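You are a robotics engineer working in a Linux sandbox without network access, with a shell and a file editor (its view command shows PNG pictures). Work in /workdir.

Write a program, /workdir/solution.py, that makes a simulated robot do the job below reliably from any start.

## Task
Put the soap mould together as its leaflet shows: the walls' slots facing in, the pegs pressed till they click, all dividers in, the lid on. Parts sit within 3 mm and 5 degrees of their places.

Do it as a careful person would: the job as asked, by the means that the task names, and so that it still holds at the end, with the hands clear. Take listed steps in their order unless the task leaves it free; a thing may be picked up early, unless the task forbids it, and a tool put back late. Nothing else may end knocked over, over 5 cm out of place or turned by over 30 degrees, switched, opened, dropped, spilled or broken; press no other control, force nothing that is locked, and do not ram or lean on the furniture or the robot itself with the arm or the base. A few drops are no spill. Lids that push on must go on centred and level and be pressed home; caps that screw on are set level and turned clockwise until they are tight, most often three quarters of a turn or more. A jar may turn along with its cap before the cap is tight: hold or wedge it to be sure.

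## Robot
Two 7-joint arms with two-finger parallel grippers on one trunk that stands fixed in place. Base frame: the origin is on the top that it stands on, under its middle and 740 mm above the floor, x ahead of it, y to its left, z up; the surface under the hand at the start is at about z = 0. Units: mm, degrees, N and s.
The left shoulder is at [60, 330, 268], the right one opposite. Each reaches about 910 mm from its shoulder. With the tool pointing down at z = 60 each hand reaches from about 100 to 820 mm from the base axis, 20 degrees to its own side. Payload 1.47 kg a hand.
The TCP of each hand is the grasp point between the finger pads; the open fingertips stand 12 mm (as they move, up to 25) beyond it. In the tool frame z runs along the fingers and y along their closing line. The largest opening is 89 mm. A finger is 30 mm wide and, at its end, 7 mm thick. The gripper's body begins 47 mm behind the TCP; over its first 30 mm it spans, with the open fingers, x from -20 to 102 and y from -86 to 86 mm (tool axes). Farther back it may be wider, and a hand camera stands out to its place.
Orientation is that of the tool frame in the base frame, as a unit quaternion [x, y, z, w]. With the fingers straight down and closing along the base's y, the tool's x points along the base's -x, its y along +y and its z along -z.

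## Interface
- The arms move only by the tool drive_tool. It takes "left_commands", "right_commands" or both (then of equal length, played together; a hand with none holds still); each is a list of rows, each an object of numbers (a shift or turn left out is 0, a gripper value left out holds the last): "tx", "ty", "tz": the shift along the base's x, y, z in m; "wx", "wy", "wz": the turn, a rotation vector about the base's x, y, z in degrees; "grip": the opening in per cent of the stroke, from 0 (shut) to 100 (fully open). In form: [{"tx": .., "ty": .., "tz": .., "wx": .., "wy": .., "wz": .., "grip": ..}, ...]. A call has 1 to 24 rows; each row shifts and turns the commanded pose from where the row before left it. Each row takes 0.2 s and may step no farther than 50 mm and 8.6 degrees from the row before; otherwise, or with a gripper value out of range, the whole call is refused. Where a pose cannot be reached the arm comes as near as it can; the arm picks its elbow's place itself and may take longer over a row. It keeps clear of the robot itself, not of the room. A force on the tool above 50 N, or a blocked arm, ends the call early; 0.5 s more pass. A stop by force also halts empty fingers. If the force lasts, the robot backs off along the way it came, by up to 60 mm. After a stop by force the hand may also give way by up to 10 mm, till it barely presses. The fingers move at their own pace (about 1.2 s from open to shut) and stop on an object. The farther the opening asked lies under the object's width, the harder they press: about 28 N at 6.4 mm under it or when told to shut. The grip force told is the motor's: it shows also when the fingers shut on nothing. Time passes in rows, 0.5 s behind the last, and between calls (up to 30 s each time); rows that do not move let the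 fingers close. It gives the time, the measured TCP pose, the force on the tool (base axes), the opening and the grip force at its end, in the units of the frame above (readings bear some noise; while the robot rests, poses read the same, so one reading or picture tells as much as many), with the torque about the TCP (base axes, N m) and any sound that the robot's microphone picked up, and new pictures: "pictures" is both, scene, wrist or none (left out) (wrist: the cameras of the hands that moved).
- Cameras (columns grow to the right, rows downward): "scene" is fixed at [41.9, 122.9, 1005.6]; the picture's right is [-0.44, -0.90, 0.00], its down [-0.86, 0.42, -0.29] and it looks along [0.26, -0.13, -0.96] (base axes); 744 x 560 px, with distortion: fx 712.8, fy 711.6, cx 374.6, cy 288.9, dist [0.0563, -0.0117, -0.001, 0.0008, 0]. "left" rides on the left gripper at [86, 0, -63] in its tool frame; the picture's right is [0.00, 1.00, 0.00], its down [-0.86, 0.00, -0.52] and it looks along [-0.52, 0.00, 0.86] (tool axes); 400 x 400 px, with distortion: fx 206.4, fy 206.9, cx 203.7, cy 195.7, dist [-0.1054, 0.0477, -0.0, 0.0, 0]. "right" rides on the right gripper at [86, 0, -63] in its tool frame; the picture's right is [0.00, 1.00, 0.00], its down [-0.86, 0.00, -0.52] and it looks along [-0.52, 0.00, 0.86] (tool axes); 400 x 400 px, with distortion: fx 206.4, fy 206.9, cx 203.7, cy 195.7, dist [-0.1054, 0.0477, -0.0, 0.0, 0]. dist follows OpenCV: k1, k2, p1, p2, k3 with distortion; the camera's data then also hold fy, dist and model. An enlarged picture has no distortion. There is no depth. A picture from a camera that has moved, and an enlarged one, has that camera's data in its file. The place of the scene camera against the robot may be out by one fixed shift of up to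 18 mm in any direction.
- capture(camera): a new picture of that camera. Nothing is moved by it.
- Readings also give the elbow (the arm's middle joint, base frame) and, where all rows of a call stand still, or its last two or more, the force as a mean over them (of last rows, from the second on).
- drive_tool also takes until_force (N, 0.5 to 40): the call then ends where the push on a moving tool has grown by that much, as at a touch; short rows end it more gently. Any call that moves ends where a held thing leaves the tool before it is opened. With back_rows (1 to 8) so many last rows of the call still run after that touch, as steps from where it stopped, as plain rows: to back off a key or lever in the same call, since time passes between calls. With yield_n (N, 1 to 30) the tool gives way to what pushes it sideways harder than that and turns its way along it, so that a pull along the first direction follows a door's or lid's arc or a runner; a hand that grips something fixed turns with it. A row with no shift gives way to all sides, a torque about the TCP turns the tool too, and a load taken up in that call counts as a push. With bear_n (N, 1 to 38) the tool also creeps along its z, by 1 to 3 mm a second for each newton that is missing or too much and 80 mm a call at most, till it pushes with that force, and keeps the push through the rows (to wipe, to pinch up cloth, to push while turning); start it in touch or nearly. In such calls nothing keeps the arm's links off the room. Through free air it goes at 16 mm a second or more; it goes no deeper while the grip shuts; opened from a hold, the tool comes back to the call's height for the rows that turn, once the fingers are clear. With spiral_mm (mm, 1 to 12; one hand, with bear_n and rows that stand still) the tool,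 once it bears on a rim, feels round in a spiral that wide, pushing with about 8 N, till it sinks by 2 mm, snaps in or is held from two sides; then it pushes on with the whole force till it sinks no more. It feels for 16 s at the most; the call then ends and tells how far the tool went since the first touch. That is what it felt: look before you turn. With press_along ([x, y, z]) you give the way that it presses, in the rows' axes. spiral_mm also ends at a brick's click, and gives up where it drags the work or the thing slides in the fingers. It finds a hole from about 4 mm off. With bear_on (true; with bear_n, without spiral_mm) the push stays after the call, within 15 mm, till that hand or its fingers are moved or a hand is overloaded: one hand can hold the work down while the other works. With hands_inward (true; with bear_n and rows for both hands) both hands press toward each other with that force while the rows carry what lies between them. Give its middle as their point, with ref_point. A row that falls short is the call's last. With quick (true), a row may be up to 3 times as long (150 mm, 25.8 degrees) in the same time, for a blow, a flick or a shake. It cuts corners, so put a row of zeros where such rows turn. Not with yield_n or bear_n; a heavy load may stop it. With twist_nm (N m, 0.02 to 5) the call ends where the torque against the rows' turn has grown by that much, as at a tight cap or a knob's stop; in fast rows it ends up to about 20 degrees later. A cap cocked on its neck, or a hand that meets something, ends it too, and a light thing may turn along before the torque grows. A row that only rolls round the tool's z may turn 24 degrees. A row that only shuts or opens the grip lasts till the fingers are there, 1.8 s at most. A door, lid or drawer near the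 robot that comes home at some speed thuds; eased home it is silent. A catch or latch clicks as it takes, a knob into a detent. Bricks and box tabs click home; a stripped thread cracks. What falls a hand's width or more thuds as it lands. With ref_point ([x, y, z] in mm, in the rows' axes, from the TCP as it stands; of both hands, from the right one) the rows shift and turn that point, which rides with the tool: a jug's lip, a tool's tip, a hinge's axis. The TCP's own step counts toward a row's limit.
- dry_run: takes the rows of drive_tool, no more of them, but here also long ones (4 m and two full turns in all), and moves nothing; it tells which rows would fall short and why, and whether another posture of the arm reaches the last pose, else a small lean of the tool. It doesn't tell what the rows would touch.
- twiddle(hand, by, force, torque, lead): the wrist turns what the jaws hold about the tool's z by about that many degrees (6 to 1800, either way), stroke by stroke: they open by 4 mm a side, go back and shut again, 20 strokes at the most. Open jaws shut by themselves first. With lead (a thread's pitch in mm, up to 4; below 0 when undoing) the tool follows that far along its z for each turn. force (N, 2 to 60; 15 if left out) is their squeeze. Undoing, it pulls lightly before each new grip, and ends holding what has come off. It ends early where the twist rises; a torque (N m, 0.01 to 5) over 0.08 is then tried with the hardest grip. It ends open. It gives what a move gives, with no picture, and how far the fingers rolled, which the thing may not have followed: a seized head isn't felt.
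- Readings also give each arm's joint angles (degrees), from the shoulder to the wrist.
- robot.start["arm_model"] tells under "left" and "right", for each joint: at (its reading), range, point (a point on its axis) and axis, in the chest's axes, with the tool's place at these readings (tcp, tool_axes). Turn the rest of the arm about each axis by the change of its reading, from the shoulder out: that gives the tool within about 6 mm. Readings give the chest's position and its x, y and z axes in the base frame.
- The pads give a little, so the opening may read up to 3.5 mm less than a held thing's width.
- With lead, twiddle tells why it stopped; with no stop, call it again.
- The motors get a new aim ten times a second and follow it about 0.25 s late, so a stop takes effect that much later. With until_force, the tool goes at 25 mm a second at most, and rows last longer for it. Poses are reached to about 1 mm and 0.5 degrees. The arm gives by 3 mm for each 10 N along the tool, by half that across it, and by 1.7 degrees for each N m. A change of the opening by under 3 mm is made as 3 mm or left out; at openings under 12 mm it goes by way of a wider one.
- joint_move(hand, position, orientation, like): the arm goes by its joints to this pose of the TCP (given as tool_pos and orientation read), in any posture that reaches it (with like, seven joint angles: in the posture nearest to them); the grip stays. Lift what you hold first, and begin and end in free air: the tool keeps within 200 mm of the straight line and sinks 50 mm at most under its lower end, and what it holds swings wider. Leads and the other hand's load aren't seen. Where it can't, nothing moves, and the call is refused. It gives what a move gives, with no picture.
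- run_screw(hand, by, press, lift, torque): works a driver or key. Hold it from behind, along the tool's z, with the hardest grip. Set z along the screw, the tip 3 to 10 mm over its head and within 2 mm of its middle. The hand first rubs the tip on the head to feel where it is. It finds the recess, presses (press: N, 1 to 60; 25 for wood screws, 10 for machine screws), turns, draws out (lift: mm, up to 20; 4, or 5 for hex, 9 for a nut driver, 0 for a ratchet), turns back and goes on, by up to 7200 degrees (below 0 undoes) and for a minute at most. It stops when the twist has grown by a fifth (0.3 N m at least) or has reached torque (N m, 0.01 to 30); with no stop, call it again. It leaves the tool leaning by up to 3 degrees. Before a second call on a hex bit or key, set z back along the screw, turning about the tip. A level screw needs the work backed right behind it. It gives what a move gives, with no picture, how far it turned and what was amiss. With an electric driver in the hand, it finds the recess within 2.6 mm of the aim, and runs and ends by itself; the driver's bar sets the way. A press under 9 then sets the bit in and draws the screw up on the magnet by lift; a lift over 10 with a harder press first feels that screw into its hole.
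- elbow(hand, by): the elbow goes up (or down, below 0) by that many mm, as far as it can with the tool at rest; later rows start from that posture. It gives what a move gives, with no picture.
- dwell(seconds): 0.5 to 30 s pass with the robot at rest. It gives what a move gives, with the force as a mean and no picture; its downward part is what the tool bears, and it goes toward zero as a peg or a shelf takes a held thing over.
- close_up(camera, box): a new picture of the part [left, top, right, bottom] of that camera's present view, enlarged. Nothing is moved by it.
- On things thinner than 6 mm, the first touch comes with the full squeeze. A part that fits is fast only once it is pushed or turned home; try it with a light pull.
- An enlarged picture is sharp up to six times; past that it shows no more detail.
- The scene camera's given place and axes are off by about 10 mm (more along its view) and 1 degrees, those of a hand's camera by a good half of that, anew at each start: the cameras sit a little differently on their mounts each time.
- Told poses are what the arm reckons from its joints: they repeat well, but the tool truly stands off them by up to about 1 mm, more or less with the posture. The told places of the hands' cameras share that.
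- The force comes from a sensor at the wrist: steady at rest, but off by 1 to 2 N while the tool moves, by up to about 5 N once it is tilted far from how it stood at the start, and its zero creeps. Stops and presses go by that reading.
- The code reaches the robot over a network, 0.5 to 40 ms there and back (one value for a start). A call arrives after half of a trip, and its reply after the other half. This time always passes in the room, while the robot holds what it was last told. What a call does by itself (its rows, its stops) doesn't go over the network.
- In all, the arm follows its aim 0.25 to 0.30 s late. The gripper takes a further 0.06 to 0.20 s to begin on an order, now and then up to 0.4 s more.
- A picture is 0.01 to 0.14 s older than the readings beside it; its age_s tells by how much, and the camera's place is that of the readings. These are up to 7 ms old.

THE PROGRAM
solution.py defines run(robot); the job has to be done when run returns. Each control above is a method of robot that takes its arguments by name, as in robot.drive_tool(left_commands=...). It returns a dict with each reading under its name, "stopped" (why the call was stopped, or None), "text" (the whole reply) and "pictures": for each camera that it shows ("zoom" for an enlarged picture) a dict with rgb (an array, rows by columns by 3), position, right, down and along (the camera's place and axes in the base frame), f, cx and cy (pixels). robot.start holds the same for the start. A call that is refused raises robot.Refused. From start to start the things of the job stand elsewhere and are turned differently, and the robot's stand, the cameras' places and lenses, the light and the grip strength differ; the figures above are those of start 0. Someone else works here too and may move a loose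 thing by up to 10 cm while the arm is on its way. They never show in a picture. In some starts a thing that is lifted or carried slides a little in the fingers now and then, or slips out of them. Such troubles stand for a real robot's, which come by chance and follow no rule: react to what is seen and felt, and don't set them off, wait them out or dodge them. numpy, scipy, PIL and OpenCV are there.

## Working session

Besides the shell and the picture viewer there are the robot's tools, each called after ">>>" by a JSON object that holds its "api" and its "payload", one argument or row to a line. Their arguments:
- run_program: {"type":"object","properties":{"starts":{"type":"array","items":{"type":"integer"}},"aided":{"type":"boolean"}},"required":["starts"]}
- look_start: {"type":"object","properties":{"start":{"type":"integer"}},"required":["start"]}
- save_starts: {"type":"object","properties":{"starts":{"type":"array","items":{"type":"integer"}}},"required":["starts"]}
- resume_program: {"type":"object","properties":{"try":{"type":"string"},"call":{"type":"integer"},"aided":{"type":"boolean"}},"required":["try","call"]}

Start 0 reads:
time: 0.0
left_tool_pos: [428.5, 175.0, 264.9]
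left_orientation: [0.0, 1.0, 0.0, -0.001]
left_ft_force: [0.0, 0.0, 0.0]
left_wrist_torque: [0.0, 0.0, 0.0]
left_opening: 88.7
left_gripper_force: 0.0
left_joint angles: [38.9, -15.1, -14.5, 126.0, -4.0, 68.8, -153.7]
left_elbow: [47.1, 356.8, 564.0]
right_tool_pos: [355.0, -164.7, 329.9]
right_orientation: [-0.001, 1.0, 0.001, 0.0]
right_ft_force: [0.0, 0.0, 0.0]
right_wrist_torque: [0.0, 0.0, 0.0]
right_opening: 88.7
right_gripper_force: 0.0
right_joint angles: [59.6, -30.4, -23.0, 125.9, -11.4, 82.5, -139.2]
right_elbow: [24.0, -432.1, 544.9]
chest position: [0.0, 0.0, 268.1]
chest axes: [[1.0, -0.0002, 0.0], [0.0002, 1.0, 0.0], [0.0, 0.0, 1.0]]
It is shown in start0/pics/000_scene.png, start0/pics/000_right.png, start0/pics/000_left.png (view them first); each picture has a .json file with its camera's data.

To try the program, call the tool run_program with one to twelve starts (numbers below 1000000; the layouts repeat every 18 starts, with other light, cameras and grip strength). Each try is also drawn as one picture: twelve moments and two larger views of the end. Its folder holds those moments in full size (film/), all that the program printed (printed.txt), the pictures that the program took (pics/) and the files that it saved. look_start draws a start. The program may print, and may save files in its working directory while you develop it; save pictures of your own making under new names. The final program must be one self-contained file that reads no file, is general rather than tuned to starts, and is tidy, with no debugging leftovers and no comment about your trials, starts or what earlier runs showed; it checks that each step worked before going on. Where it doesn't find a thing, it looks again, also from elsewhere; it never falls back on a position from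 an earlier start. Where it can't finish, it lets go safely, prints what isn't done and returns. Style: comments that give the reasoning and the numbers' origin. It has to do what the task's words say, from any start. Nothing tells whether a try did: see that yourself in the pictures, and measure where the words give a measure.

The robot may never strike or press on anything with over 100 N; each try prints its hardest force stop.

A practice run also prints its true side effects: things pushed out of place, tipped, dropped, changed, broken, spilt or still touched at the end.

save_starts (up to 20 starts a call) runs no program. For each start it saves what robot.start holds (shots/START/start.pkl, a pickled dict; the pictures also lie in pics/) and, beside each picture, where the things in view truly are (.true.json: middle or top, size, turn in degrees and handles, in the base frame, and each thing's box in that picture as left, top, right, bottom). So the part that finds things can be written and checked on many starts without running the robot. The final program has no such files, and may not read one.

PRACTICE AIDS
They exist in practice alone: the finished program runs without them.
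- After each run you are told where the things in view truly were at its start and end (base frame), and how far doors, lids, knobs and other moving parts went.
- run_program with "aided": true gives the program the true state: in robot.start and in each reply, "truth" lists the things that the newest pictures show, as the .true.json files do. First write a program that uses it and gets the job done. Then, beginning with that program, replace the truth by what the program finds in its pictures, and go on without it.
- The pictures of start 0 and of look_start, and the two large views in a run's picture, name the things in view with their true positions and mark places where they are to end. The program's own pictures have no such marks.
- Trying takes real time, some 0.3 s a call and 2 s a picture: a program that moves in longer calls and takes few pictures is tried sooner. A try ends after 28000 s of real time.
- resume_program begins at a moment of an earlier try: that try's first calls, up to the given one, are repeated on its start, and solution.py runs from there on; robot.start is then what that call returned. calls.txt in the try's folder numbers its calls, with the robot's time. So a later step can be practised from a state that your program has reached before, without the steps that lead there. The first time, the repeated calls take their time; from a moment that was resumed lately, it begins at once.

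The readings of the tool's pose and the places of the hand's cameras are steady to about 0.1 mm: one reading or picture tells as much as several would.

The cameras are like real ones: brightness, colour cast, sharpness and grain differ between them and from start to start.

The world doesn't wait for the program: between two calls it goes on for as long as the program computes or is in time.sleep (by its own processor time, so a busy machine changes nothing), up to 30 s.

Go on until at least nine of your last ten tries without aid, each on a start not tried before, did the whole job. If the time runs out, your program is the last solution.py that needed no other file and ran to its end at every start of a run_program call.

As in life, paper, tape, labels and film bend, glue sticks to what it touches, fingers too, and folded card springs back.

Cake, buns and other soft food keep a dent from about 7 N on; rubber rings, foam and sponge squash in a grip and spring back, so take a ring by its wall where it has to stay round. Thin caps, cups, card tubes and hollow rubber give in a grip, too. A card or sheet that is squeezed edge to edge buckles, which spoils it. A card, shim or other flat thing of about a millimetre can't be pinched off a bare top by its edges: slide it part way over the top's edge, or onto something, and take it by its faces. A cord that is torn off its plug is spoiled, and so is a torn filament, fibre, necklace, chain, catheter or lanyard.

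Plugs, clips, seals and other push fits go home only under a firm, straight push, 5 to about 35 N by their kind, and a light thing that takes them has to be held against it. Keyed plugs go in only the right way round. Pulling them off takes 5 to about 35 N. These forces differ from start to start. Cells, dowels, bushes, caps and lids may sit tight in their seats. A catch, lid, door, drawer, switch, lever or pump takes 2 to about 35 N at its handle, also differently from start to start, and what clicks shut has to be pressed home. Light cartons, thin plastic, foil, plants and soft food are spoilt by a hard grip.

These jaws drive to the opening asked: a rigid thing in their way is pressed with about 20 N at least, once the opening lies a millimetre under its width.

```bash
cd /workdir; ls -laR . | head -50; cat start0/pics/*.json; nproc; free -g
```

```text
.:
total 16
drwxr-xr-x  4 agent agent 4096 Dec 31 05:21 .
drwxr-xr-x 22 root  root  4096 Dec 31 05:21 ..
drwxr-xr-x  2 agent agent 4096 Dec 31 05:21 pics
drwxr-xr-x  3 agent agent 4096 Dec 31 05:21 start0

./pics:
total 8
drwxr-xr-x 2 agent agent 4096 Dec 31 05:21 .
drwxr-xr-x 4 agent agent 4096 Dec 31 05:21 ..

./start0:
total 12
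drwxr-xr-x 3 agent agent 4096 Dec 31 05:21 .
drwxr-xr-x 4 agent agent 4096 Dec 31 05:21 ..
drwxr-xr-x 2 agent agent 4096 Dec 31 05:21 pics

./start0/pics:
total 1128
drwxr-xr-x 2 agent agent   4096 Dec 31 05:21 .
drwxr-xr-x 3 agent agent   4096 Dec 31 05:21 ..
-rw-r--r-- 1 agent agent    265 Jan  1  1970 000_left.json
-rw-r--r-- 1 agent agent 250445 Jan  1  1970 000_left.png
-rw-r--r-- 1 agent agent    266 Jan  1  1970 000_right.json
-rw-r--r-- 1 agent agent 274970 Jan  1  1970 000_right.png
-rw-r--r-- 1 agent agent    272 Jan  1  1970 000_scene.json
-rw-r--r-- 1 agent agent 600919 Jan  1  1970 000_scene.png
{"position": [342.4, 175.1, 328.2], "right": [0.0011, 1.0, 0.0002], "down": [0.8567, -0.001, 0.5158], "along": [0.5158, -0.0004, -0.8567], "f": 206.4, "cx": 203.7, "cy": 195.7, "fy": 206.9, "dist": [-0.1054, 0.0477, -0.0, 0.0, 0], "model": "radial", "age_s": 0.023}{"position": [268.8, -165.0, 393.8], "right": [-0.0015, 1.0, 0.0014], "down": [0.8565, 0.0006, 0.5162], "along": [0.5162, 0.0019, -0.8565], "f": 206.4, "cx": 203.7, "cy": 195.7, "fy": 206.9, "dist": [-0.1054, 0.0477, -0.0, 0.0, 0], "model": "radial", "age_s": 0.037}{"position": [41.9, 122.9, 1005.6], "right": [-0.4391, -0.8984, 0.0], "down": [-0.8588, 0.4197, -0.2939], "along": [0.264, -0.129, -0.9558], "f": 712.8, "cx": 374.6, "cy": 288.9, "fy": 711.6, "dist": [0.0563, -0.0117, -0.001, 0.0008, 0], "model": "radial", "age_s": 0.123}2
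               total        used        free      shared  buff/cache   available
Mem:               3           0           3           0           0           3
Swap:              0           0           0
```

View /workdir/start0/pics/000_scene.png

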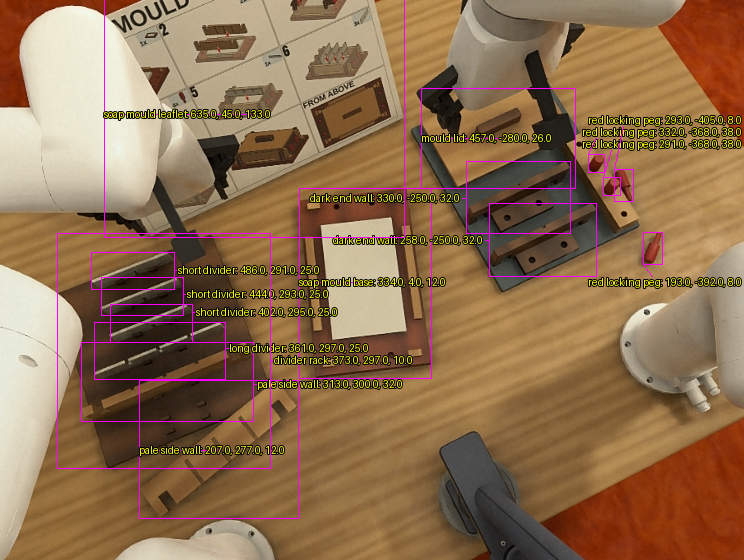

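View /workdir/start0/pics/000_left.png

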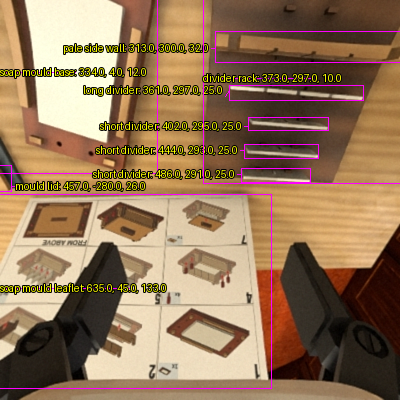

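View /workdir/start0/pics/000_right.png

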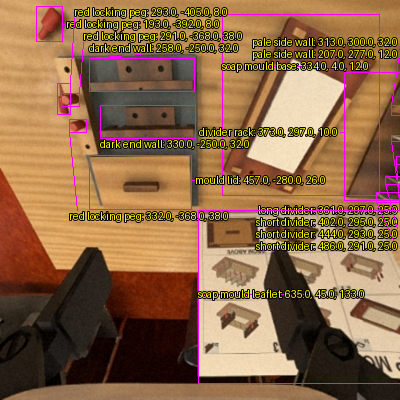

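>>> {"api": "save_starts", "payload": {
  "starts": [0,1,2,3,4,5,6,7,8,9,10,11,12,13,14,15,16,17]
}}

```text
shots/0: start.pkl, pics/000_scene.true.json, pics/000_right.true.json, pics/000_left.true.json
shots/1: start.pkl, pics/000_scene.true.json, pics/000_right.true.json, pics/000_left.true.json
shots/2: start.pkl, pics/000_scene.true.json, pics/000_right.true.json, pics/000_left.true.json
shots/3: start.pkl, pics/000_scene.true.json, pics/000_right.true.json, pics/000_left.true.json
shots/4: start.pkl, pics/000_scene.true.json, pics/000_right.true.json, pics/000_left.true.json
shots/5: start.pkl, pics/000_scene.true.json, pics/000_right.true.json, pics/000_left.true.json
shots/6: start.pkl, pics/000_scene.true.json, pics/000_right.true.json, pics/000_left.true.json
shots/7: start.pkl, pics/000_scene.true.json, pics/000_right.true.json, pics/000_left.true.json
shots/8: start.pkl, pics/000_scene.true.json, pics/000_right.true.json, pics/000_left.true.json
shots/9: start.pkl, pics/000_scene.true.json, pics/000_right.true.json, pics/000_left.true.json
shots/10: start.pkl, pics/000_scene.true.json, pics/000_right.true.json, pics/000_left.true.json
shots/11: start.pkl, pics/000_scene.true.json, pics/000_right.true.json, pics/000_left.true.json
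shots/12: start.pkl, pics/000_scene.true.json, pics/000_right.true.json, pics/000_left.true.json
shots/13: start.pkl, pics/000_scene.true.json, pics/000_right.true.json, pics/000_left.true.json
shots/14: start.pkl, pics/000_scene.true.json, pics/000_right.true.json, pics/000_left.true.json
shots/15: start.pkl, pics/000_scene.true.json, pics/000_right.true.json, pics/000_left.true.json
shots/16: start.pkl, pics/000_scene.true.json, pics/000_right.true.json, pics/000_left.true.json
shots/17: start.pkl, pics/000_scene.true.json, pics/000_right.true.json, pics/000_left.true.json
```

```bash
cd /workdir; ls -R shots/0; cat shots/0/pics/000_scene.true.json; echo; python3 -c "
import pickle
s=pickle.load(open('shots/0/start.pkl','rb'))
for k,v in s.items():
    if k!='pictures': print(k,v)
for k,v in s['pictures'].items():
    print(k,{a:(b if a!='rgb' else b.shape) for a,b in v.items()})
"; python3 -V; pip list 2>/dev/null
```

```text
shots/0:
pics
start.pkl

shots/0/pics:
000_left.json
000_left.png
000_left.true.json
000_right.json
000_right.png
000_right.true.json
000_scene.json
000_scene.png
000_scene.true.json
{"time_s": 0.0, "things": [{"name": "soap mould base", "centre": [334.0, 4.0, 12.0], "size": [264.0, 160.0, 24.0], "yaw": 161.0, "tilt": 0, "foot_top_z": [0.0, 24.0], "box": [299, 188, 431, 378]}, {"name": "pale side wall", "centre": [207.0, 277.0, 12.0], "size": [224.0, 12.0, 46.0], "yaw": -77.0, "tilt": 96, "foot_top_z": [0.0, 23.0], "box": [139, 380, 298, 518]}, {"name": "pale side wall", "centre": [313.0, 300.0, 32.0], "size": [224.0, 12.0, 46.0], "yaw": -93.0, "tilt": 0, "foot_top_z": [9.0, 55.0], "box": [81, 342, 253, 421]}, {"name": "long divider", "centre": [361.0, 297.0, 25.0], "size": [177.0, 4.0, 31.0], "yaw": -93.0, "tilt": 0, "foot_top_z": [9.0, 40.0],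 "box": [94, 322, 225, 379]}, {"name": "short divider", "centre": [402.0, 295.0, 25.0], "size": [109.0, 4.0, 31.0], "yaw": -93.0, "tilt": 0, "foot_top_z": [9.0, 40.0], "box": [110, 304, 192, 342]}, {"name": "short divider", "centre": [444.0, 293.0, 25.0], "size": [109.0, 4.0, 31.0], "yaw": -93.0, "tilt": 0, "foot_top_z": [9.0, 40.0], "box": [101, 277, 183, 315]}, {"name": "short divider", "centre": [486.0, 291.0, 25.0], "size": [109.0, 4.0, 31.0], "yaw": -93.0, "tilt": 0, "foot_top_z": [9.0, 40.0], "box": [91, 252, 174, 289]}, {"name": "dark end wall", "centre": [258.0, -250.0, 32.0], "size": [156.0, 43.0, 46.0], "yaw": -90.0, "tilt": 0, "foot_top_z": [9.0, 55.0], "box": [489, 203, 596, 276]}, {"name": "dark end wall", "centre": [330.0, -250.0, 32.0], "size": [156.0, 43.0, 46.0], "yaw": -90.0, "tilt": 0, "foot_top_z": [9.0, 55.0], "box": [466, 161, 570, 233]}, {"name": "mould lid", "centre": [457.0, -280.0, 26.0], "size": [196.0, 120.0, 34.0], "yaw": -90.0, "tilt": 0, "foot_top_z": [9.0, 43.0], "box": [421, 88, 575, 188]}, {"name": "red locking peg", "centre": [193.0, -392.0, 8.0], "size": [16.0, 16.0, 49.0], "yaw": -52.0, "tilt": 90, "foot_top_z": [0.0, 16.0], "box": [643, 232, 662, 264]}, {"name": "red locking peg", "centre": [291.0, -368.0, 38.0], "size": [16.0, 16.0, 49.0], "yaw": -90.0, "tilt": 0, "foot_top_z": [13.0, 62.0], "box": [603, 177, 620, 195]}, {"name": "red locking peg", "centre": [332.0, -368.0, 38.0], "size": [16.0, 16.0, 49.0], "yaw": -90.0, "tilt": 0, "foot_top_z": [13.0, 62.0], "box": [588, 154, 604, 172]}, {"name": "red locking peg", "centre": [293.0, -405.0, 8.0], "size": [16.0, 16.0, 49.0], "yaw": -102.0, "tilt": 90, "foot_top_z": [-3.0, 19.0], "box": [614, 169, 633, 201]}, {"name": "divider rack", "centre": [373.0, 297.0, 10.0], "size": [236.0, 262.0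, 20.0], "yaw": -93.0, "tilt": 0, "foot_top_z": [0.0, 20.0], "box": [57, 233, 270, 468]}, {"name": "soap mould leaflet", "centre": [635.0, 45.0, 133.0], "size": [420.0, 193.0, 265.0], "yaw": -89.0, "tilt": 0, "foot_top_z": [0.0, 265.0], "box": [104, -4, 404, 237]}]}
stopped None
text time: 0.0
left_tool_pos: [428.5, 175.0, 264.9]
left_orientation: [0.0, 1.0, 0.0, -0.001]
left_ft_force: [0.0, 0.0, 0.0]
left_wrist_torque: [0.0, 0.0, 0.0]
left_opening: 88.7
left_gripper_force: 0.0
left_joint angles: [38.9, -15.1, -14.5, 126.0, -4.0, 68.8, -153.7]
left_elbow: [47.1, 356.8, 564.0]
right_tool_pos: [355.0, -164.7, 329.9]
right_orientation: [-0.001, 1.0, 0.001, 0.0]
right_ft_force: [0.0, 0.0, 0.0]
right_wrist_torque: [0.0, 0.0, 0.0]
right_opening: 88.7
right_gripper_force: 0.0
right_joint angles: [59.6, -30.4, -23.0, 125.9, -11.4, 82.5, -139.2]
right_elbow: [24.0, -432.1, 544.9]
chest position: [0.0, 0.0, 268.1]
chest axes: [[1.0, -0.0002, 0.0], [0.0002, 1.0, 0.0], [0.0, 0.0, 1.0]]
time 0.0
left_tool_pos [428.5, 175.0, 264.9]
left_orientation [0.0, 1.0, 0.0, -0.001]
left_ft_force [0.0, 0.0, 0.0]
left_wrist_torque [0.0, 0.0, 0.0]
left_opening 88.7
left_gripper_force 0.0
left_joint angles [38.9, -15.1, -14.5, 126.0, -4.0, 68.8, -153.7]
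left_elbow [47.1, 356.8, 564.0]
right_tool_pos [355.0, -164.7, 329.9]
right_orientation [-0.001, 1.0, 0.001, 0.0]
right_ft_force [0.0, 0.0, 0.0]
right_wrist_torque [0.0, 0.0, 0.0]
right_opening 88.7
right_gripper_force 0.0
right_joint angles [59.6, -30.4, -23.0, 125.9, -11.4, 82.5, -139.2]
right_elbow [24.0, -432.1, 544.9]
chest position [0.0, 0.0, 268.1]
chest axes [[1.0, -0.0002, 0.0], [0.0002, 1.0, 0.0], [0.0, 0.0, 1.0]]
arm_model {'left': {'at': [38.88, -15.13, -14.52, 126.0, -4.03, 68.8, -153.7], 'range': [[-175.0, 175.0], [-116.0, 118.0], [-175.0, 175.0], [-3.0, 181.0], [-175.0, 175.0], [-95.0, 178.0], [-175.0, 175.0]], 'point': [[60.0, 330.0, 0.0], [60.0, 330.0, 0.0], [0.5, 378.0, 282.9], [46.9, 357.4, 296.1], [360.6, 208.5, 243.8], [360.6, 208.5, 243.8], [428.6, 174.9, 146.7]], 'axis': [[0.0, 0.0, -1.0], [0.6277, 0.7785, 0.0], [0.2032, -0.1638, -0.9653], [0.4192, 0.9055, -0.0654], [-0.8353, 0.4129, 0.363], [0.4431, 0.8965, 0.0001], [0.0013, -0.0008, 1.0]], 'slides': [False, False, False, False, False, False, False], 'tcp': [428.4, 175.0, -3.1], 'tool_axes': [[-1.0, 0.0001, 0.0013], [0.0001, 1.0, 0.0008], [-0.0013, 0.0008, -1.0]]}, 'right': {'at': [59.56, -30.37, -23.01, 125.9, -11.38, 82.55, -139.22], 'range': [[-175.0, 175.0], [-116.0, 118.0], [-175.0, 175.0], [-3.0, 181.0], [-175.0, 175.0], [-95.0, 178.0], [-175.0, 175.0]], 'point': [[60.0, -330.0, 0.0], [60.0, -330.0, 0.0], [-15.0, -457.7, 252.8], [23.8, -432.2, 277.3], [297.8, -214.8, 308.4], [297.8, -214.8, 308.4], [355.2, -164.8, 211.5]], 'axis': [[0.0, 0.0, 1.0], [-0.8622, 0.5066, 0.0], [-0.2561, -0.4359, 0.8628], [-0.6228, 0.7571, 0.1976], [0.7491, 0.6498, -0.1289], [-0.6551, 0.7555, 0.002], [-0.0007, 0.0021, -1.0]], 'slides': [False, False, False, False, False, False, False], 'tcp': [355.1, -164.5, 61.7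], 'tool_axes': [[-1.0, -0.0026, 0.0007], [-0.0026, 1.0, 0.0021], [-0.0007, 0.0021, -1.0]]}}
scene {'position': array([  41.9,  122.9, 1005.6]), 'right': array([-0.4391, -0.8984,  0.    ]), 'down': array([-0.8588,  0.4197, -0.2939]), 'along': array([ 0.264 , -0.129 , -0.9558]), 'f': 712.8, 'cx': 374.6, 'cy': 288.9, 'fy': 711.6, 'dist': array([ 0.0563, -0.0117, -0.001 ,  0.0008,  0.    ]), 'model': 'radial', 'age_s': 0.123, 'rgb': (560, 744, 3)}
right {'position': array([ 268.8, -165. ,  393.8]), 'right': array([-0.0015,  1.    ,  0.0014]), 'down': array([8.565e-01, 6.000e-04, 5.162e-01]), 'along': array([ 0.5162,  0.0019, -0.8565]), 'f': 206.4, 'cx': 203.7, 'cy': 195.7, 'fy': 206.9, 'dist': array([-0.1054,  0.0477, -0.    ,  0.    ,  0.    ]), 'model': 'radial', 'age_s': 0.037, 'rgb': (400, 400, 3)}
left {'position': array([342.4, 175.1, 328.2]), 'right': array([1.1e-03, 1.0e+00, 2.0e-04]), 'down': array([ 0.8567, -0.001 ,  0.5158]), 'along': array([ 5.158e-01, -4.000e-04, -8.567e-01]), 'f': 206.4, 'cx': 203.7, 'cy': 195.7, 'fy': 206.9, 'dist': array([-0.1054,  0.0477, -0.    ,  0.    ,  0.    ]), 'model': 'radial', 'age_s': 0.023, 'rgb': (400, 400, 3)}
Python 3.13.15
```

```bash
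cd /workdir; python3 -c "
import json,glob
for s in range(18):
    th={}
    for c in ['scene','left','right']:
        for t in json.load(open(f'shots/{s}/pics/000_{c}.true.json'))['things']:
            th[(t['name'],tuple(t['centre']))]=t
    print('---',s, json.load(open(f'shots/{s}/pics/000_scene.json'))['position'])
    for k,t in sorted(th.items()):
        print('  ',t['name'][:18].ljust(18),t['centre'],t['size'],t['yaw'],t['tilt'],t['foot_top_z'],{a:b for a,b in t.items() if a not in ('name','centre','size','yaw','tilt','foot_top_z','box')} or '')
"|sed 's/\.0//g'; python3 -c "
import cv2,numpy,scipy;print(cv2.__version__,numpy.__version__,scipy.__version__)"; python3 -c "import matplotlib"; python3 -c "import torch"; python3 -c "import numba"; which gcc g++ cc
```

```text
--- 0 [41.9, 122.9, 1005.6]
   dark end wall      [258, -250, 32] [156, 43, 46] -90 0 [9, 55] 
   dark end wall      [330, -250, 32] [156, 43, 46] -90 0 [9, 55] 
   divider rack       [373, 297, 10] [236, 262, 20] -93 0 [0, 20] 
   long divider       [361, 297, 25] [177, 4, 31] -93 0 [9, 40] 
   mould lid          [457, -280, 26] [196, 120, 34] -90 0 [9, 43] 
   pale side wall     [207, 277, 12] [224, 12, 46] -77 96 [0, 23] 
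   pale side wall     [313, 300, 32] [224, 12, 46] -93 0 [9, 55] 
   red locking peg    [193, -392, 8] [16, 16, 49] -52 90 [0, 16] 
   red locking peg    [291, -368, 38] [16, 16, 49] -90 0 [13, 62] 
   red locking peg    [293, -405, 8] [16, 16, 49] -102 90 [-3, 19] 
   red locking peg    [332, -368, 38] [16, 16, 49] -90 0 [13, 62] 
   short divider      [402, 295, 25] [109, 4, 31] -93 0 [9, 40] 
   short divider      [444, 293, 25] [109, 4, 31] -93 0 [9, 40] 
   short divider      [486, 291, 25] [109, 4, 31] -93 0 [9, 40] 
   soap mould base    [334, 4, 12] [264, 160, 24] 161 0 [0, 24] 
   soap mould leaflet [635, 45, 133] [420, 193, 265] -89 0 [0, 265] 
--- 1 [-731.2, 1380, 780.4]
   dark end wall      [258, -150, 32] [156, 43, 46] -90 0 [9, 55] 
   dark end wall      [330, -150, 32] [156, 43, 46] -90 0 [9, 55] 
   long divider       [362, 397, 25] [177, 4, 31] -91 0 [9, 40] 
   mould lid          [457, -180, 26] [196, 120, 34] -90 0 [9, 43] 
   mould parts board  [375, -180, 18] [226, 290, 35] -90 0 [0, 35] 
   pale side wall     [264, 399, 32] [224, 12, 46] -91 0 [9, 55] 
   pale side wall     [314, 398, 32] [224, 12, 46] -91 0 [9, 55] 
   red locking peg    [168, -286, 8] [16, 16, 49] -94 90 [0, 16] 
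   red locking peg    [291, -268, 38] [16, 16, 49] -90 0 [13, 62] 
   red locking peg    [336, -321, 8] [16, 16, 49] -111 90 [-3, 19] 
   red locking peg    [425, -341, 8] [16, 16, 49] -131 90 [-3, 19] 
   short divider      [403, 396, 25] [109, 4, 31] -91 0 [9, 40] 
   short divider      [445, 395, 25] [109, 4, 31] -91 0 [9, 40] 
   short divider      [487, 394, 25] [109, 4, 31] -91 0 [9, 40] 
   soap mould base    [350, 124, 12] [264, 160, 24] 176 0 [0, 24] 
   soap mould leaflet [637, 106, 133] [420, 193, 265] -90 0 [0, 265] 
--- 2 [64.6, 926.3, 338.5]
   dark end wall      [208, -200, 32] [156, 43, 46] -90 0 [9, 55] 
   dark end wall      [280, -200, 32] [156, 43, 46] -90 0 [9, 55] 
   long divider       [315, 344, 25] [177, 4, 31] -86 0 [9, 40] 
   mould lid          [407, -230, 26] [196, 120, 34] -90 0 [9, 43] 
   mould parts board  [325, -230, 18] [226, 290, 35] -90 0 [0, 35] 
   pale side wall     [217, 338, 32] [224, 12, 46] -86 0 [9, 55] 
   pale side wall     [282, 399, 32] [224, 12, 46] 96 0 [9, 55] 
   red locking peg    [200, -318, 38] [16, 16, 49] -90 0 [13, 62] 
   red locking peg    [274, -373, 8] [16, 16, 49] -126 90 [-1, 17] 
   red locking peg    [282, -318, 38] [16, 16, 49] -90 0 [13, 62] 
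   red locking peg    [323, -318, 38] [16, 16, 49] -90 0 [13, 62] 
   short divider      [357, 347, 25] [109, 4, 31] -86 0 [9, 40] 
   short divider      [399, 350, 25] [109, 4, 31] -86 0 [9, 40] 
   short divider      [441, 353, 25] [109, 4, 31] -86 0 [9, 40] 
   soap mould base    [277, 56, 12] [264, 160, 24] 157 0 [0, 24] 
   soap mould leaflet [583, 57, 133] [420, 193, 265] -90 0 [0, 265] 
--- 3 [55.9, -27.2, 1022.1]
   dark end wall      [258, -150, 32] [156, 43, 46] -90 0 [9, 55] 
   dark end wall      [330, -150, 32] [156, 43, 46] -90 0 [9, 55] 
   divider rack       [358, 400, 10] [236, 262, 20] -86 0 [0, 20] 
   long divider       [346, 400, 25] [177, 4, 31] -86 0 [9, 40] 
   mould lid          [457, -180, 26] [196, 120, 34] -90 0 [9, 43] 
   mould parts board  [375, -180, 18] [226, 290, 35] -90 0 [0, 35] 
   pale side wall     [248, 393, 32] [224, 12, 46] -86 0 [9, 55] 
   pale side wall     [298, 396, 32] [224, 12, 46] -86 0 [9, 55] 
   red locking peg    [166, -276, 8] [16, 16, 49] -161 90 [0, 16] 
   red locking peg    [232, -327, 8] [16, 16, 49] -120 90 [-1, 17] 
   red locking peg    [332, -268, 38] [16, 16, 49] -90 0 [13, 62] 
   red locking peg    [474, -46, 8] [16, 16, 49] 81 90 [-3, 19] 
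   short divider      [388, 402, 25] [109, 4, 31] -86 0 [9, 40] 
   short divider      [430, 405, 25] [109, 4, 31] -86 0 [9, 40] 
   short divider      [472, 408, 25] [109, 4, 31] -86 0 [9, 40] 
   soap mould base    [321, 111, 12] [264, 160, 24] 170 0 [0, 24] 
--- 4 [-344.1, -679.2, 1097]
   dark end wall      [288, -291, 32] [156, 43, 46] 172 0 [9, 55] 
   dark end wall      [337, -167, 29] [156, 43, 46] 65 4 [0, 58] 
   divider rack       [356, 269, 10] [236, 262, 20] -85 0 [0, 20] 
   long divider       [344, 268, 25] [177, 4, 31] -85 0 [9, 40] 
   mould lid          [513, -388, 25] [196, 120, 34] 38 5 [-2, 51] 
   mould parts board  [355, -322, 18] [226, 290, 35] -91 0 [0, 35] 
   pale side wall     [246, 260, 32] [224, 12, 46] -85 0 [9, 55] 
   pale side wall     [296, 264, 32] [224, 12, 46] -85 0 [9, 55] 
   red locking peg    [210, -446, 8] [16, 16, 49] -107 90 [-1, 17] 
   red locking peg    [267, -347, 17] [16, 16, 49] -8 90 [9, 25] 
   red locking peg    [269, -409, 38] [16, 16, 49] -91 0 [13, 62] 
   red locking peg    [306, -459, 8] [16, 16, 49] -96 90 [-1, 18] 
   short divider      [386, 271, 25] [109, 4, 31] -85 0 [9, 40] 
   short divider      [428, 274, 25] [109, 4, 31] -85 0 [9, 40] 
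   short divider      [469, 278, 25] [109, 4, 31] -85 0 [9, 40] 
   soap mould base    [319, 13, 12] [264, 160, 24] 2 0 [0, 24] 
--- 5 [88, -910.8, 538]
   dark end wall      [258, -250, 32] [156, 43, 46] -90 0 [9, 55] 
   dark end wall      [329, -236, 32] [156, 43, 46] -90 0 [9, 55] 
   divider rack       [355, 305, 10] [236, 262, 20] -72 0 [0, 20] 
   long divider       [343, 301, 25] [177, 4, 31] -72 0 [9, 40] 
   mould lid          [513, -387, 26] [196, 120, 34] -119 0 [9, 43] 
   pale side wall     [250, 271, 32] [224, 12, 46] -72 0 [9, 55] 
   pale side wall     [309, 324, 32] [224, 12, 46] -72 0 [9, 55] 
   red locking peg    [174, -396, 8] [16, 16, 49] -153 90 [0, 16] 
   red locking peg    [294, -410, 8] [16, 16, 49] -103 90 [-2, 18] 
   red locking peg    [318, -342, 17] [16, 16, 49] -146 90 [9, 25] 
   red locking peg    [341, -425, 8] [16, 16, 49] -121 90 [0, 16] 
   short divider      [383, 314, 25] [109, 4, 31] -72 0 [9, 40] 
   short divider      [423, 327, 25] [109, 4, 31] -72 0 [9, 40] 
   short divider      [463, 340, 25] [109, 4, 31] -72 0 [9, 40] 
   soap mould base    [316, -6, 12] [264, 160, 24] 25 0 [0, 24] 
   soap mould leaflet [630, 0, 133] [420, 193, 265] -90 0 [0, 265] 
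--- 6 [64.8, -844.4, 542]
   dark end wall      [258, -250, 32] [156, 43, 46] -90 0 [9, 55] 
   dark end wall      [342, -246, 32] [156, 43, 46] 83 0 [9, 55] 
   divider rack       [347, 312, 10] [236, 262, 20] -102 0 [0, 20] 
   long divider       [336, 314, 25] [177, 4, 31] -102 0 [9, 40] 
   mould lid          [518, -334, 26] [196, 120, 34] -101 0 [9, 43] 
   pale side wall     [240, 334, 32] [224, 12, 46] -102 0 [9, 55] 
   pale side wall     [289, 324, 32] [224, 12, 46] -102 0 [9, 55] 
   red locking peg    [201, -244, 8] [16, 16, 49] 148 90 [-1, 17] 
   red locking peg    [291, -368, 38] [16, 16, 49] -90 0 [13, 62] 
   red locking peg    [332, -368, 38] [16, 16, 49] -90 0 [13, 62] 
   red locking peg    [391, -439, 8] [16, 16, 49] 67 90 [-2, 18] 
   short divider      [377, 306, 25] [109, 4, 31] -102 0 [9, 40] 
   short divider      [418, 297, 25] [109, 4, 31] -102 0 [9, 40] 
   short divider      [459, 289, 25] [109, 4, 31] -102 0 [9, 40] 
   soap mould base    [310, -24, 12] [264, 160, 24] 19 0 [0, 24] 
   soap mould leaflet [638, 47, 133] [420, 193, 265] -90 0 [0, 265] 
--- 7 [34.4, 70.5, 1035.2]
   dark end wall      [259, -200, 32] [156, 43, 46] -90 0 [9, 55] 
   dark end wall      [331, -200, 32] [156, 43, 46] -90 0 [9, 55] 
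   long divider       [327, 335, 25] [177, 4, 31] -103 0 [9, 40] 
   mould lid          [457, -230, 26] [196, 120, 34] -90 0 [9, 43] 
   mould parts board  [375, -230, 18] [226, 290, 35] -90 0 [0, 35] 
   pale side wall     [232, 357, 32] [224, 12, 46] -103 0 [9, 55] 
   pale side wall     [281, 346, 32] [224, 12, 46] -103 0 [9, 55] 
   red locking peg    [195, -348, 8] [16, 16, 49] -37 90 [0, 16] 
   red locking peg    [278, -367, 8] [16, 16, 49] -85 90 [-3, 19] 
   red locking peg    [291, -318, 38] [16, 16, 49] -90 0 [13, 62] 
   red locking peg    [385, -376, 8] [16, 16, 49] -115 90 [-3, 19] 
   short divider      [368, 326, 25] [109, 4, 31] -103 0 [9, 40] 
   short divider      [409, 317, 25] [109, 4, 31] -103 0 [9, 40] 
   short divider      [450, 307, 25] [109, 4, 31] -103 0 [9, 40] 
   soap mould base    [360, 34, 12] [264, 160, 24] 21 0 [0, 24] 
   soap mould leaflet [630, 50, 133] [420, 193, 265] -90 0 [0, 265] 
--- 8 [80.8, -92.9, 1022.2]
   dark end wall      [258, -100, 32] [156, 43, 46] -90 0 [9, 55] 
   dark end wall      [330, -100, 32] [156, 43, 46] -90 0 [9, 55] 
   divider rack       [372, 432, 10] [236, 262, 20] -93 0 [0, 20] 
   long divider       [360, 432, 25] [177, 4, 31] -93 0 [9, 40] 
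   mould lid          [457, -130, 26] [196, 120, 34] -90 0 [9, 43] 
   mould parts board  [375, -130, 18] [226, 290, 35] -90 0 [0, 35] 
   pale side wall     [263, 437, 32] [224, 12, 46] -93 0 [9, 55] 
   pale side wall     [316, 505, 32] [224, 12, 46] -93 0 [9, 55] 
   red locking peg    [164, -247, 8] [16, 16, 49] -46 90 [0, 16] 
   red locking peg    [261, -272, 8] [16, 16, 49] -103 90 [-3, 19] 
   red locking peg    [332, -218, 38] [16, 16, 49] -90 0 [13, 62] 
   red locking peg    [376, -254, 8] [16, 16, 49] 10 90 [0, 16] 
   short divider      [402, 430, 25] [109, 4, 31] -93 0 [9, 40] 
   short divider      [444, 428, 25] [109, 4, 31] -93 0 [9, 40] 
   short divider      [486, 426, 25] [109, 4, 31] -93 0 [9, 40] 
   soap mould base    [289, 153, 12] [264, 160, 24] 155 0 [0, 24] 
--- 9 [96.5, -15.6, 1099.2]
   dark end wall      [251, -253, 32] [156, 43, 46] -91 0 [9, 55] 
   dark end wall      [323, -254, 32] [156, 43, 46] -91 0 [9, 55] 
   long divider       [331, 316, 25] [177, 4, 31] -71 0 [9, 40] 
   mould lid          [499, -352, 26] [196, 120, 34] 123 0 [9, 43] 
   mould parts board  [367, -285, 18] [226, 290, 35] -91 0 [0, 35] 
   pale side wall     [238, 283, 32] [224, 12, 46] -71 0 [9, 55] 
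   pale side wall     [286, 300, 32] [224, 12, 46] -71 0 [9, 55] 
   red locking peg    [165, -379, 8] [16, 16, 49] 45 90 [0, 16] 
   red locking peg    [272, -417, 8] [16, 16, 49] -56 90 [-3, 19] 
   red locking peg    [314, -454, 8] [16, 16, 49] -95 90 [-2, 18] 
   red locking peg    [462, -197, 17] [16, 16, 49] -78 90 [9, 25] 
   short divider      [370, 330, 25] [109, 4, 31] -71 0 [9, 40] 
   short divider      [410, 344, 25] [109, 4, 31] -71 0 [9, 40] 
   short divider      [450, 358, 25] [109, 4, 31] -71 0 [9, 40] 
   soap mould base    [332, 11, 12] [264, 160, 24] 161 0 [0, 24] 
   soap mould leaflet [630, 0, 133] [420, 193, 265] -90 0 [0, 265] 
--- 10 [45, -16.9, 1110.9]
   dark end wall      [259, -100, 32] [156, 43, 46] -90 0 [9, 55] 
   dark end wall      [331, -100, 32] [156, 43, 46] -90 0 [9, 55] 
   divider rack       [348, 462, 10] [236, 262, 20] -97 0 [0, 20] 
   long divider       [337, 464, 25] [177, 4, 31] -97 0 [9, 40] 
   mould lid          [487, -224, 26] [196, 120, 34] 121 0 [9, 43] 
   pale side wall     [239, 476, 32] [224, 12, 46] -97 0 [9, 55] 
   pale side wall     [289, 470, 32] [224, 12, 46] -97 0 [9, 55] 
   red locking peg    [199, -203, 8] [16, 16, 49] -8 90 [-2, 19] 
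   red locking peg    [220, -301, 8] [16, 16, 49] -114 90 [-3, 19] 
   red locking peg    [309, -258, 8] [16, 16, 49] -92 90 [-3, 19] 
   red locking peg    [358, -253, 11] [16, 16, 49] -52 98 [-4, 25] 
   short divider      [378, 458, 25] [109, 4, 31] -97 0 [9, 40] 
   short divider      [420, 453, 25] [109, 4, 31] -97 0 [9, 40] 
   short divider      [462, 448, 25] [109, 4, 31] -97 0 [9, 40] 
   soap mould base    [289, 149, 12] [264, 160, 24] 151 0 [0, 24] 
   soap mould leaflet [630, 150, 133] [420, 193, 265] -90 0 [0, 265] 
--- 11 [-40, -777.6, 511.9]
   dark end wall      [258, -250, 32] [156, 43, 46] -90 0 [9, 55] 
   dark end wall      [330, -250, 32] [156, 43, 46] -90 0 [9, 55] 
   divider rack       [338, 330, 10] [236, 262, 20] -106 0 [0, 20] 
   long divider       [326, 333, 25] [177, 4, 31] -106 0 [9, 40] 
   mould lid          [457, -280, 26] [196, 120, 34] -90 0 [9, 43] 
   mould parts board  [375, -280, 18] [226, 290, 35] -90 0 [0, 35] 
   pale side wall     [292, 319, 32] [224, 12, 46] -106 0 [9, 55] 
   red locking peg    [236, -404, 8] [16, 16, 49] -129 90 [-3, 19] 
   red locking peg    [250, -368, 38] [16, 16, 49] -90 0 [13, 62] 
   red locking peg    [278, -445, 8] [16, 16, 49] 75 90 [-3, 19] 
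   red locking peg    [291, -368, 38] [16, 16, 49] -90 0 [13, 62] 
   short divider      [367, 322, 25] [109, 4, 31] -106 0 [9, 40] 
   short divider      [407, 310, 25] [109, 4, 31] -106 0 [9, 40] 
   short divider      [447, 299, 25] [109, 4, 31] -106 0 [9, 40] 
   soap mould base    [324, -16, 12] [264, 160, 24] -92 0 [0, 24] 
   soap mould leaflet [630, 0, 133] [420, 193, 265] -90 0 [0, 265] 
--- 12 [-31.4, 72.8, 991.3]
   dark end wall      [258, -250, 32] [156, 43, 46] -90 0 [9, 55] 
   dark end wall      [330, -250, 32] [156, 43, 46] -90 0 [9, 55] 
   divider rack       [346, 270, 10] [236, 262, 20] -80 0 [0, 20] 
   long divider       [334, 268, 25] [177, 4, 31] -80 0 [9, 40] 
   mould lid          [457, -280, 26] [196, 120, 34] -90 0 [9, 43] 
   mould parts board  [375, -280, 18] [226, 290, 35] -90 0 [0, 35] 
   pale side wall     [237, 252, 32] [224, 12, 46] -80 0 [9, 55] 
   pale side wall     [287, 260, 32] [224, 12, 46] -80 0 [9, 55] 
   red locking peg    [224, -332, 12] [16, 16, 49] 151 101 [-2, 25] 
   red locking peg    [293, -459, 8] [16, 16, 49] -65 90 [-2, 18] 
   red locking peg    [323, -401, 11] [16, 16, 49] -111 99 [-3, 25] 
   red locking peg    [429, -406, 11] [16, 16, 49] -54 97 [-1, 22] 
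   short divider      [375, 275, 25] [109, 4, 31] -80 0 [9, 40] 
   short divider      [417, 282, 25] [109, 4, 31] -80 0 [9, 40] 
   short divider      [458, 289, 25] [109, 4, 31] -80 0 [9, 40] 
   soap mould base    [290, 28, 12] [264, 160, 24] -178 0 [0, 24] 
--- 13 [-40.6, -133.4, 1003.6]
   dark end wall      [258, -250, 32] [156, 43, 46] -90 0 [9, 55] 
   dark end wall      [330, -250, 32] [156, 43, 46] -90 0 [9, 55] 
   divider rack       [364, 292, 10] [236, 262, 20] -86 0 [0, 20] 
   long divider       [352, 291, 25] [177, 4, 31] -86 0 [9, 40] 
   mould lid          [457, -280, 26] [196, 120, 34] -90 0 [9, 43] 
   pale side wall     [254, 285, 32] [224, 12, 46] -86 0 [9, 55] 
   pale side wall     [304, 288, 32] [224, 12, 46] -86 0 [9, 55] 
   red locking peg    [205, -382, 8] [16, 16, 49] 97 90 [-1, 17] 
   red locking peg    [291, -368, 38] [16, 16, 49] -90 0 [13, 62] 
   red locking peg    [308, -459, 8] [16, 16, 49] -129 90 [-1, 17] 
   red locking peg    [430, -420, 8] [16, 16, 49] 47 90 [-1, 17] 
   short divider      [394, 294, 25] [109, 4, 31] -86 0 [9, 40] 
   short divider      [436, 297, 25] [109, 4, 31] -86 0 [9, 40] 
   short divider      [478, 299, 25] [109, 4, 31] -86 0 [9, 40] 
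   soap mould base    [309, 36, 12] [264, 160, 24] -165 0 [0, 24] 
   soap mould leaflet [633, 117, 133] [420, 193, 265] -91 0 [0, 265] 
--- 14 [55.7, -63.1, 1060.8]
   dark end wall      [208, -200, 32] [156, 43, 46] -90 0 [9, 55] 
   dark end wall      [280, -200, 32] [156, 43, 46] -90 0 [9, 55] 
   long divider       [305, 321, 25] [177, 4, 31] -89 0 [9, 40] 
   mould lid          [464, -312, 26] [196, 120, 34] 179 0 [9, 43] 
   mould parts board  [325, -230, 18] [226, 290, 35] -90 0 [0, 35] 
   pale side wall     [159, 311, 6] [224, 12, 46] -89 90 [0, 12] 
   pale side wall     [257, 320, 32] [224, 12, 46] -89 0 [9, 55] 
   red locking peg    [194, -356, 8] [16, 16, 49] -76 90 [-3, 19] 
   red locking peg    [200, -318, 38] [16, 16, 49] -90 0 [13, 62] 
   red locking peg    [236, -386, 8] [16, 16, 49] 74 90 [0, 17] 
   red locking peg    [458, -207, 17] [16, 16, 49] -92 90 [9, 25] 
   short divider      [347, 321, 25] [109, 4, 31] -89 0 [9, 40] 
   short divider      [389, 322, 25] [109, 4, 31] -89 0 [9, 40] 
   short divider      [431, 323, 25] [109, 4, 31] -89 0 [9, 40] 
   soap mould base    [271, 41, 12] [264, 160, 24] 2 0 [0, 24] 
   soap mould leaflet [580, 50, 133] [420, 193, 265] -90 0 [0, 265] 
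--- 15 [38.7, -734.2, 616.5]
   dark end wall      [258, -250, 32] [156, 43, 46] -90 0 [9, 55] 
   dark end wall      [330, -250, 32] [156, 43, 46] -90 0 [9, 55] 
   divider rack       [336, 288, 10] [236, 262, 20] -73 0 [0, 20] 
   long divider       [325, 285, 25] [177, 4, 31] -73 0 [9, 40] 
   mould lid          [457, -280, 26] [196, 120, 34] -90 0 [9, 43] 
   mould parts board  [375, -280, 18] [226, 290, 35] -90 0 [0, 35] 
   pale side wall     [231, 256, 32] [224, 12, 46] -73 0 [9, 55] 
   pale side wall     [279, 270, 32] [224, 12, 46] -73 0 [9, 55] 
   red locking peg    [195, -399, 8] [16, 16, 49] -170 90 [0, 16] 
   red locking peg    [332, -368, 38] [16, 16, 49] -90 0 [13, 62] 
   red locking peg    [373, -368, 38] [16, 16, 49] -90 0 [13, 62] 
   red locking peg    [414, -401, 12] [16, 16, 49] -55 100 [-2, 25] 
   short divider      [365, 297, 25] [109, 4, 31] -73 0 [9, 40] 
   short divider      [405, 310, 25] [109, 4, 31] -73 0 [9, 40] 
   short divider      [445, 322, 25] [109, 4, 31] -73 0 [9, 40] 
   soap mould base    [369, -36, 12] [264, 160, 24] 11 0 [0, 24] 
--- 16 [-80.5, 13.2, 760.7]
   dark end wall      [258, -200, 32] [156, 43, 46] -90 0 [9, 55] 
   dark end wall      [401, -170, 32] [156, 43, 46] 13 0 [9, 55] 
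   divider rack       [361, 376, 10] [236, 262, 20] -77 0 [0, 20] 
   long divider       [350, 374, 25] [177, 4, 31] -77 0 [9, 40] 
   mould lid          [480, -354, 25] [196, 120, 34] 82 5 [-1, 52] 
   mould parts board  [375, -230, 18] [226, 290, 35] -90 0 [0, 35] 
   pale side wall     [227, 465, 32] [224, 12, 46] -110 0 [9, 55] 
   pale side wall     [293, 208, 23] [224, 12, 46] 177 0 [0, 46] 
   red locking peg    [215, -341, 8] [16, 16, 49] -55 90 [0, 16] 
   red locking peg    [262, -360, 8] [16, 16, 49] -122 90 [-3, 19] 
   red locking peg    [291, -318, 38] [16, 16, 49] -90 0 [13, 62] 
   red locking peg    [312, -252, 17] [16, 16, 49] -66 90 [6, 28] 
   short divider      [390, 383, 25] [109, 4, 31] -77 0 [9, 40] 
   short divider      [431, 393, 25] [109, 4, 31] -77 0 [9, 40] 
   short divider      [472, 403, 25] [109, 4, 31] -77 0 [9, 40] 
   soap mould base    [302, 55, 12] [264, 160, 24] -156 0 [0, 24] 
--- 17 [-33.9, -779.3, 519.1]
   dark end wall      [208, -200, 32] [156, 43, 46] -90 0 [9, 55] 
   dark end wall      [347, -140, 32] [156, 43, 46] 14 0 [9, 55] 
   divider rack       [320, 335, 10] [236, 262, 20] -90 0 [0, 20] 
   long divider       [308, 335, 25] [177, 4, 31] -90 0 [9, 40] 
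   mould lid          [463, -312, 26] [196, 120, 34] 20 0 [9, 43] 
   mould parts board  [325, -230, 18] [226, 290, 35] -90 0 [0, 35] 
   pale side wall     [260, 335, 32] [224, 12, 46] -90 0 [9, 55] 
   red locking peg    [173, -384, 8] [16, 16, 49] 61 90 [-3, 19] 
   red locking peg    [200, -318, 38] [16, 16, 49] -90 0 [13, 62] 
   red locking peg    [252, -352, 11] [16, 16, 49] -109 98 [-3, 25] 
   red locking peg    [256, -269, 17] [16, 16, 49] -80 90 [8, 26] 
   short divider      [350, 335, 25] [109, 4, 31] -90 0 [9, 40] 
   short divider      [392, 335, 25] [109, 4, 31] -90 0 [9, 40] 
   short divider      [434, 335, 25] [109, 4, 31] -90 0 [9, 40] 
   soap mould base    [301, 59, 12] [264, 160, 24] -95 0 [0, 24] 
   soap mould leaflet [580, 50, 133] [420, 193, 265] -90 0 [0, 265] 
4.12.0 2.3.5 1.16.1Traceback (most recent call last):
  File "<string>", line 1, in <module>
    import matplotlib
ModuleNotFoundError: No module named 'matplotlib'
Traceback (most recent call last):
  File "<string>", line 1, in <module>
    import torch
ModuleNotFoundError: No module named 'torch'
Traceback (most recent call last):
  File "<string>", line 1, in <module>
    import numba
ModuleNotFoundError: No module named 'numba'
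which: no gcc in (/usr/local/sbin:/usr/local/bin:/usr/sbin:/usr/bin:/sbin:/bin)
which: no g++ in (/usr/local/sbin:/usr/local/bin:/usr/sbin:/usr/bin:/sbin:/bin)
which: no cc in (/usr/local/sbin:/usr/local/bin:/usr/sbin:/usr/bin:/sbin:/bin)
```

```bash
cd /workdir; mkdir -p dev; cat > dev/mont.py <<'E'
import pickle,cv2,numpy as np
for g in range(3):
    ims=[]
    for s in range(g*6,g*6+6):
        st=pickle.load(open(f'shots/{s}/start.pkl','rb'))
        im=np.array(st['pictures']['scene']['rgb'])[:,:,::-1].copy()
        cv2.putText(im,str(s),(10,30),0,1,(0,255,0),2)
        ims.append(im)
    cv2.imwrite(f'dev/m{g}.png',np.vstack([np.hstack(ims[i:i+2]) for i in (0,2,4)]))
E
python3 dev/mont.py
```

```text
(no output)
```

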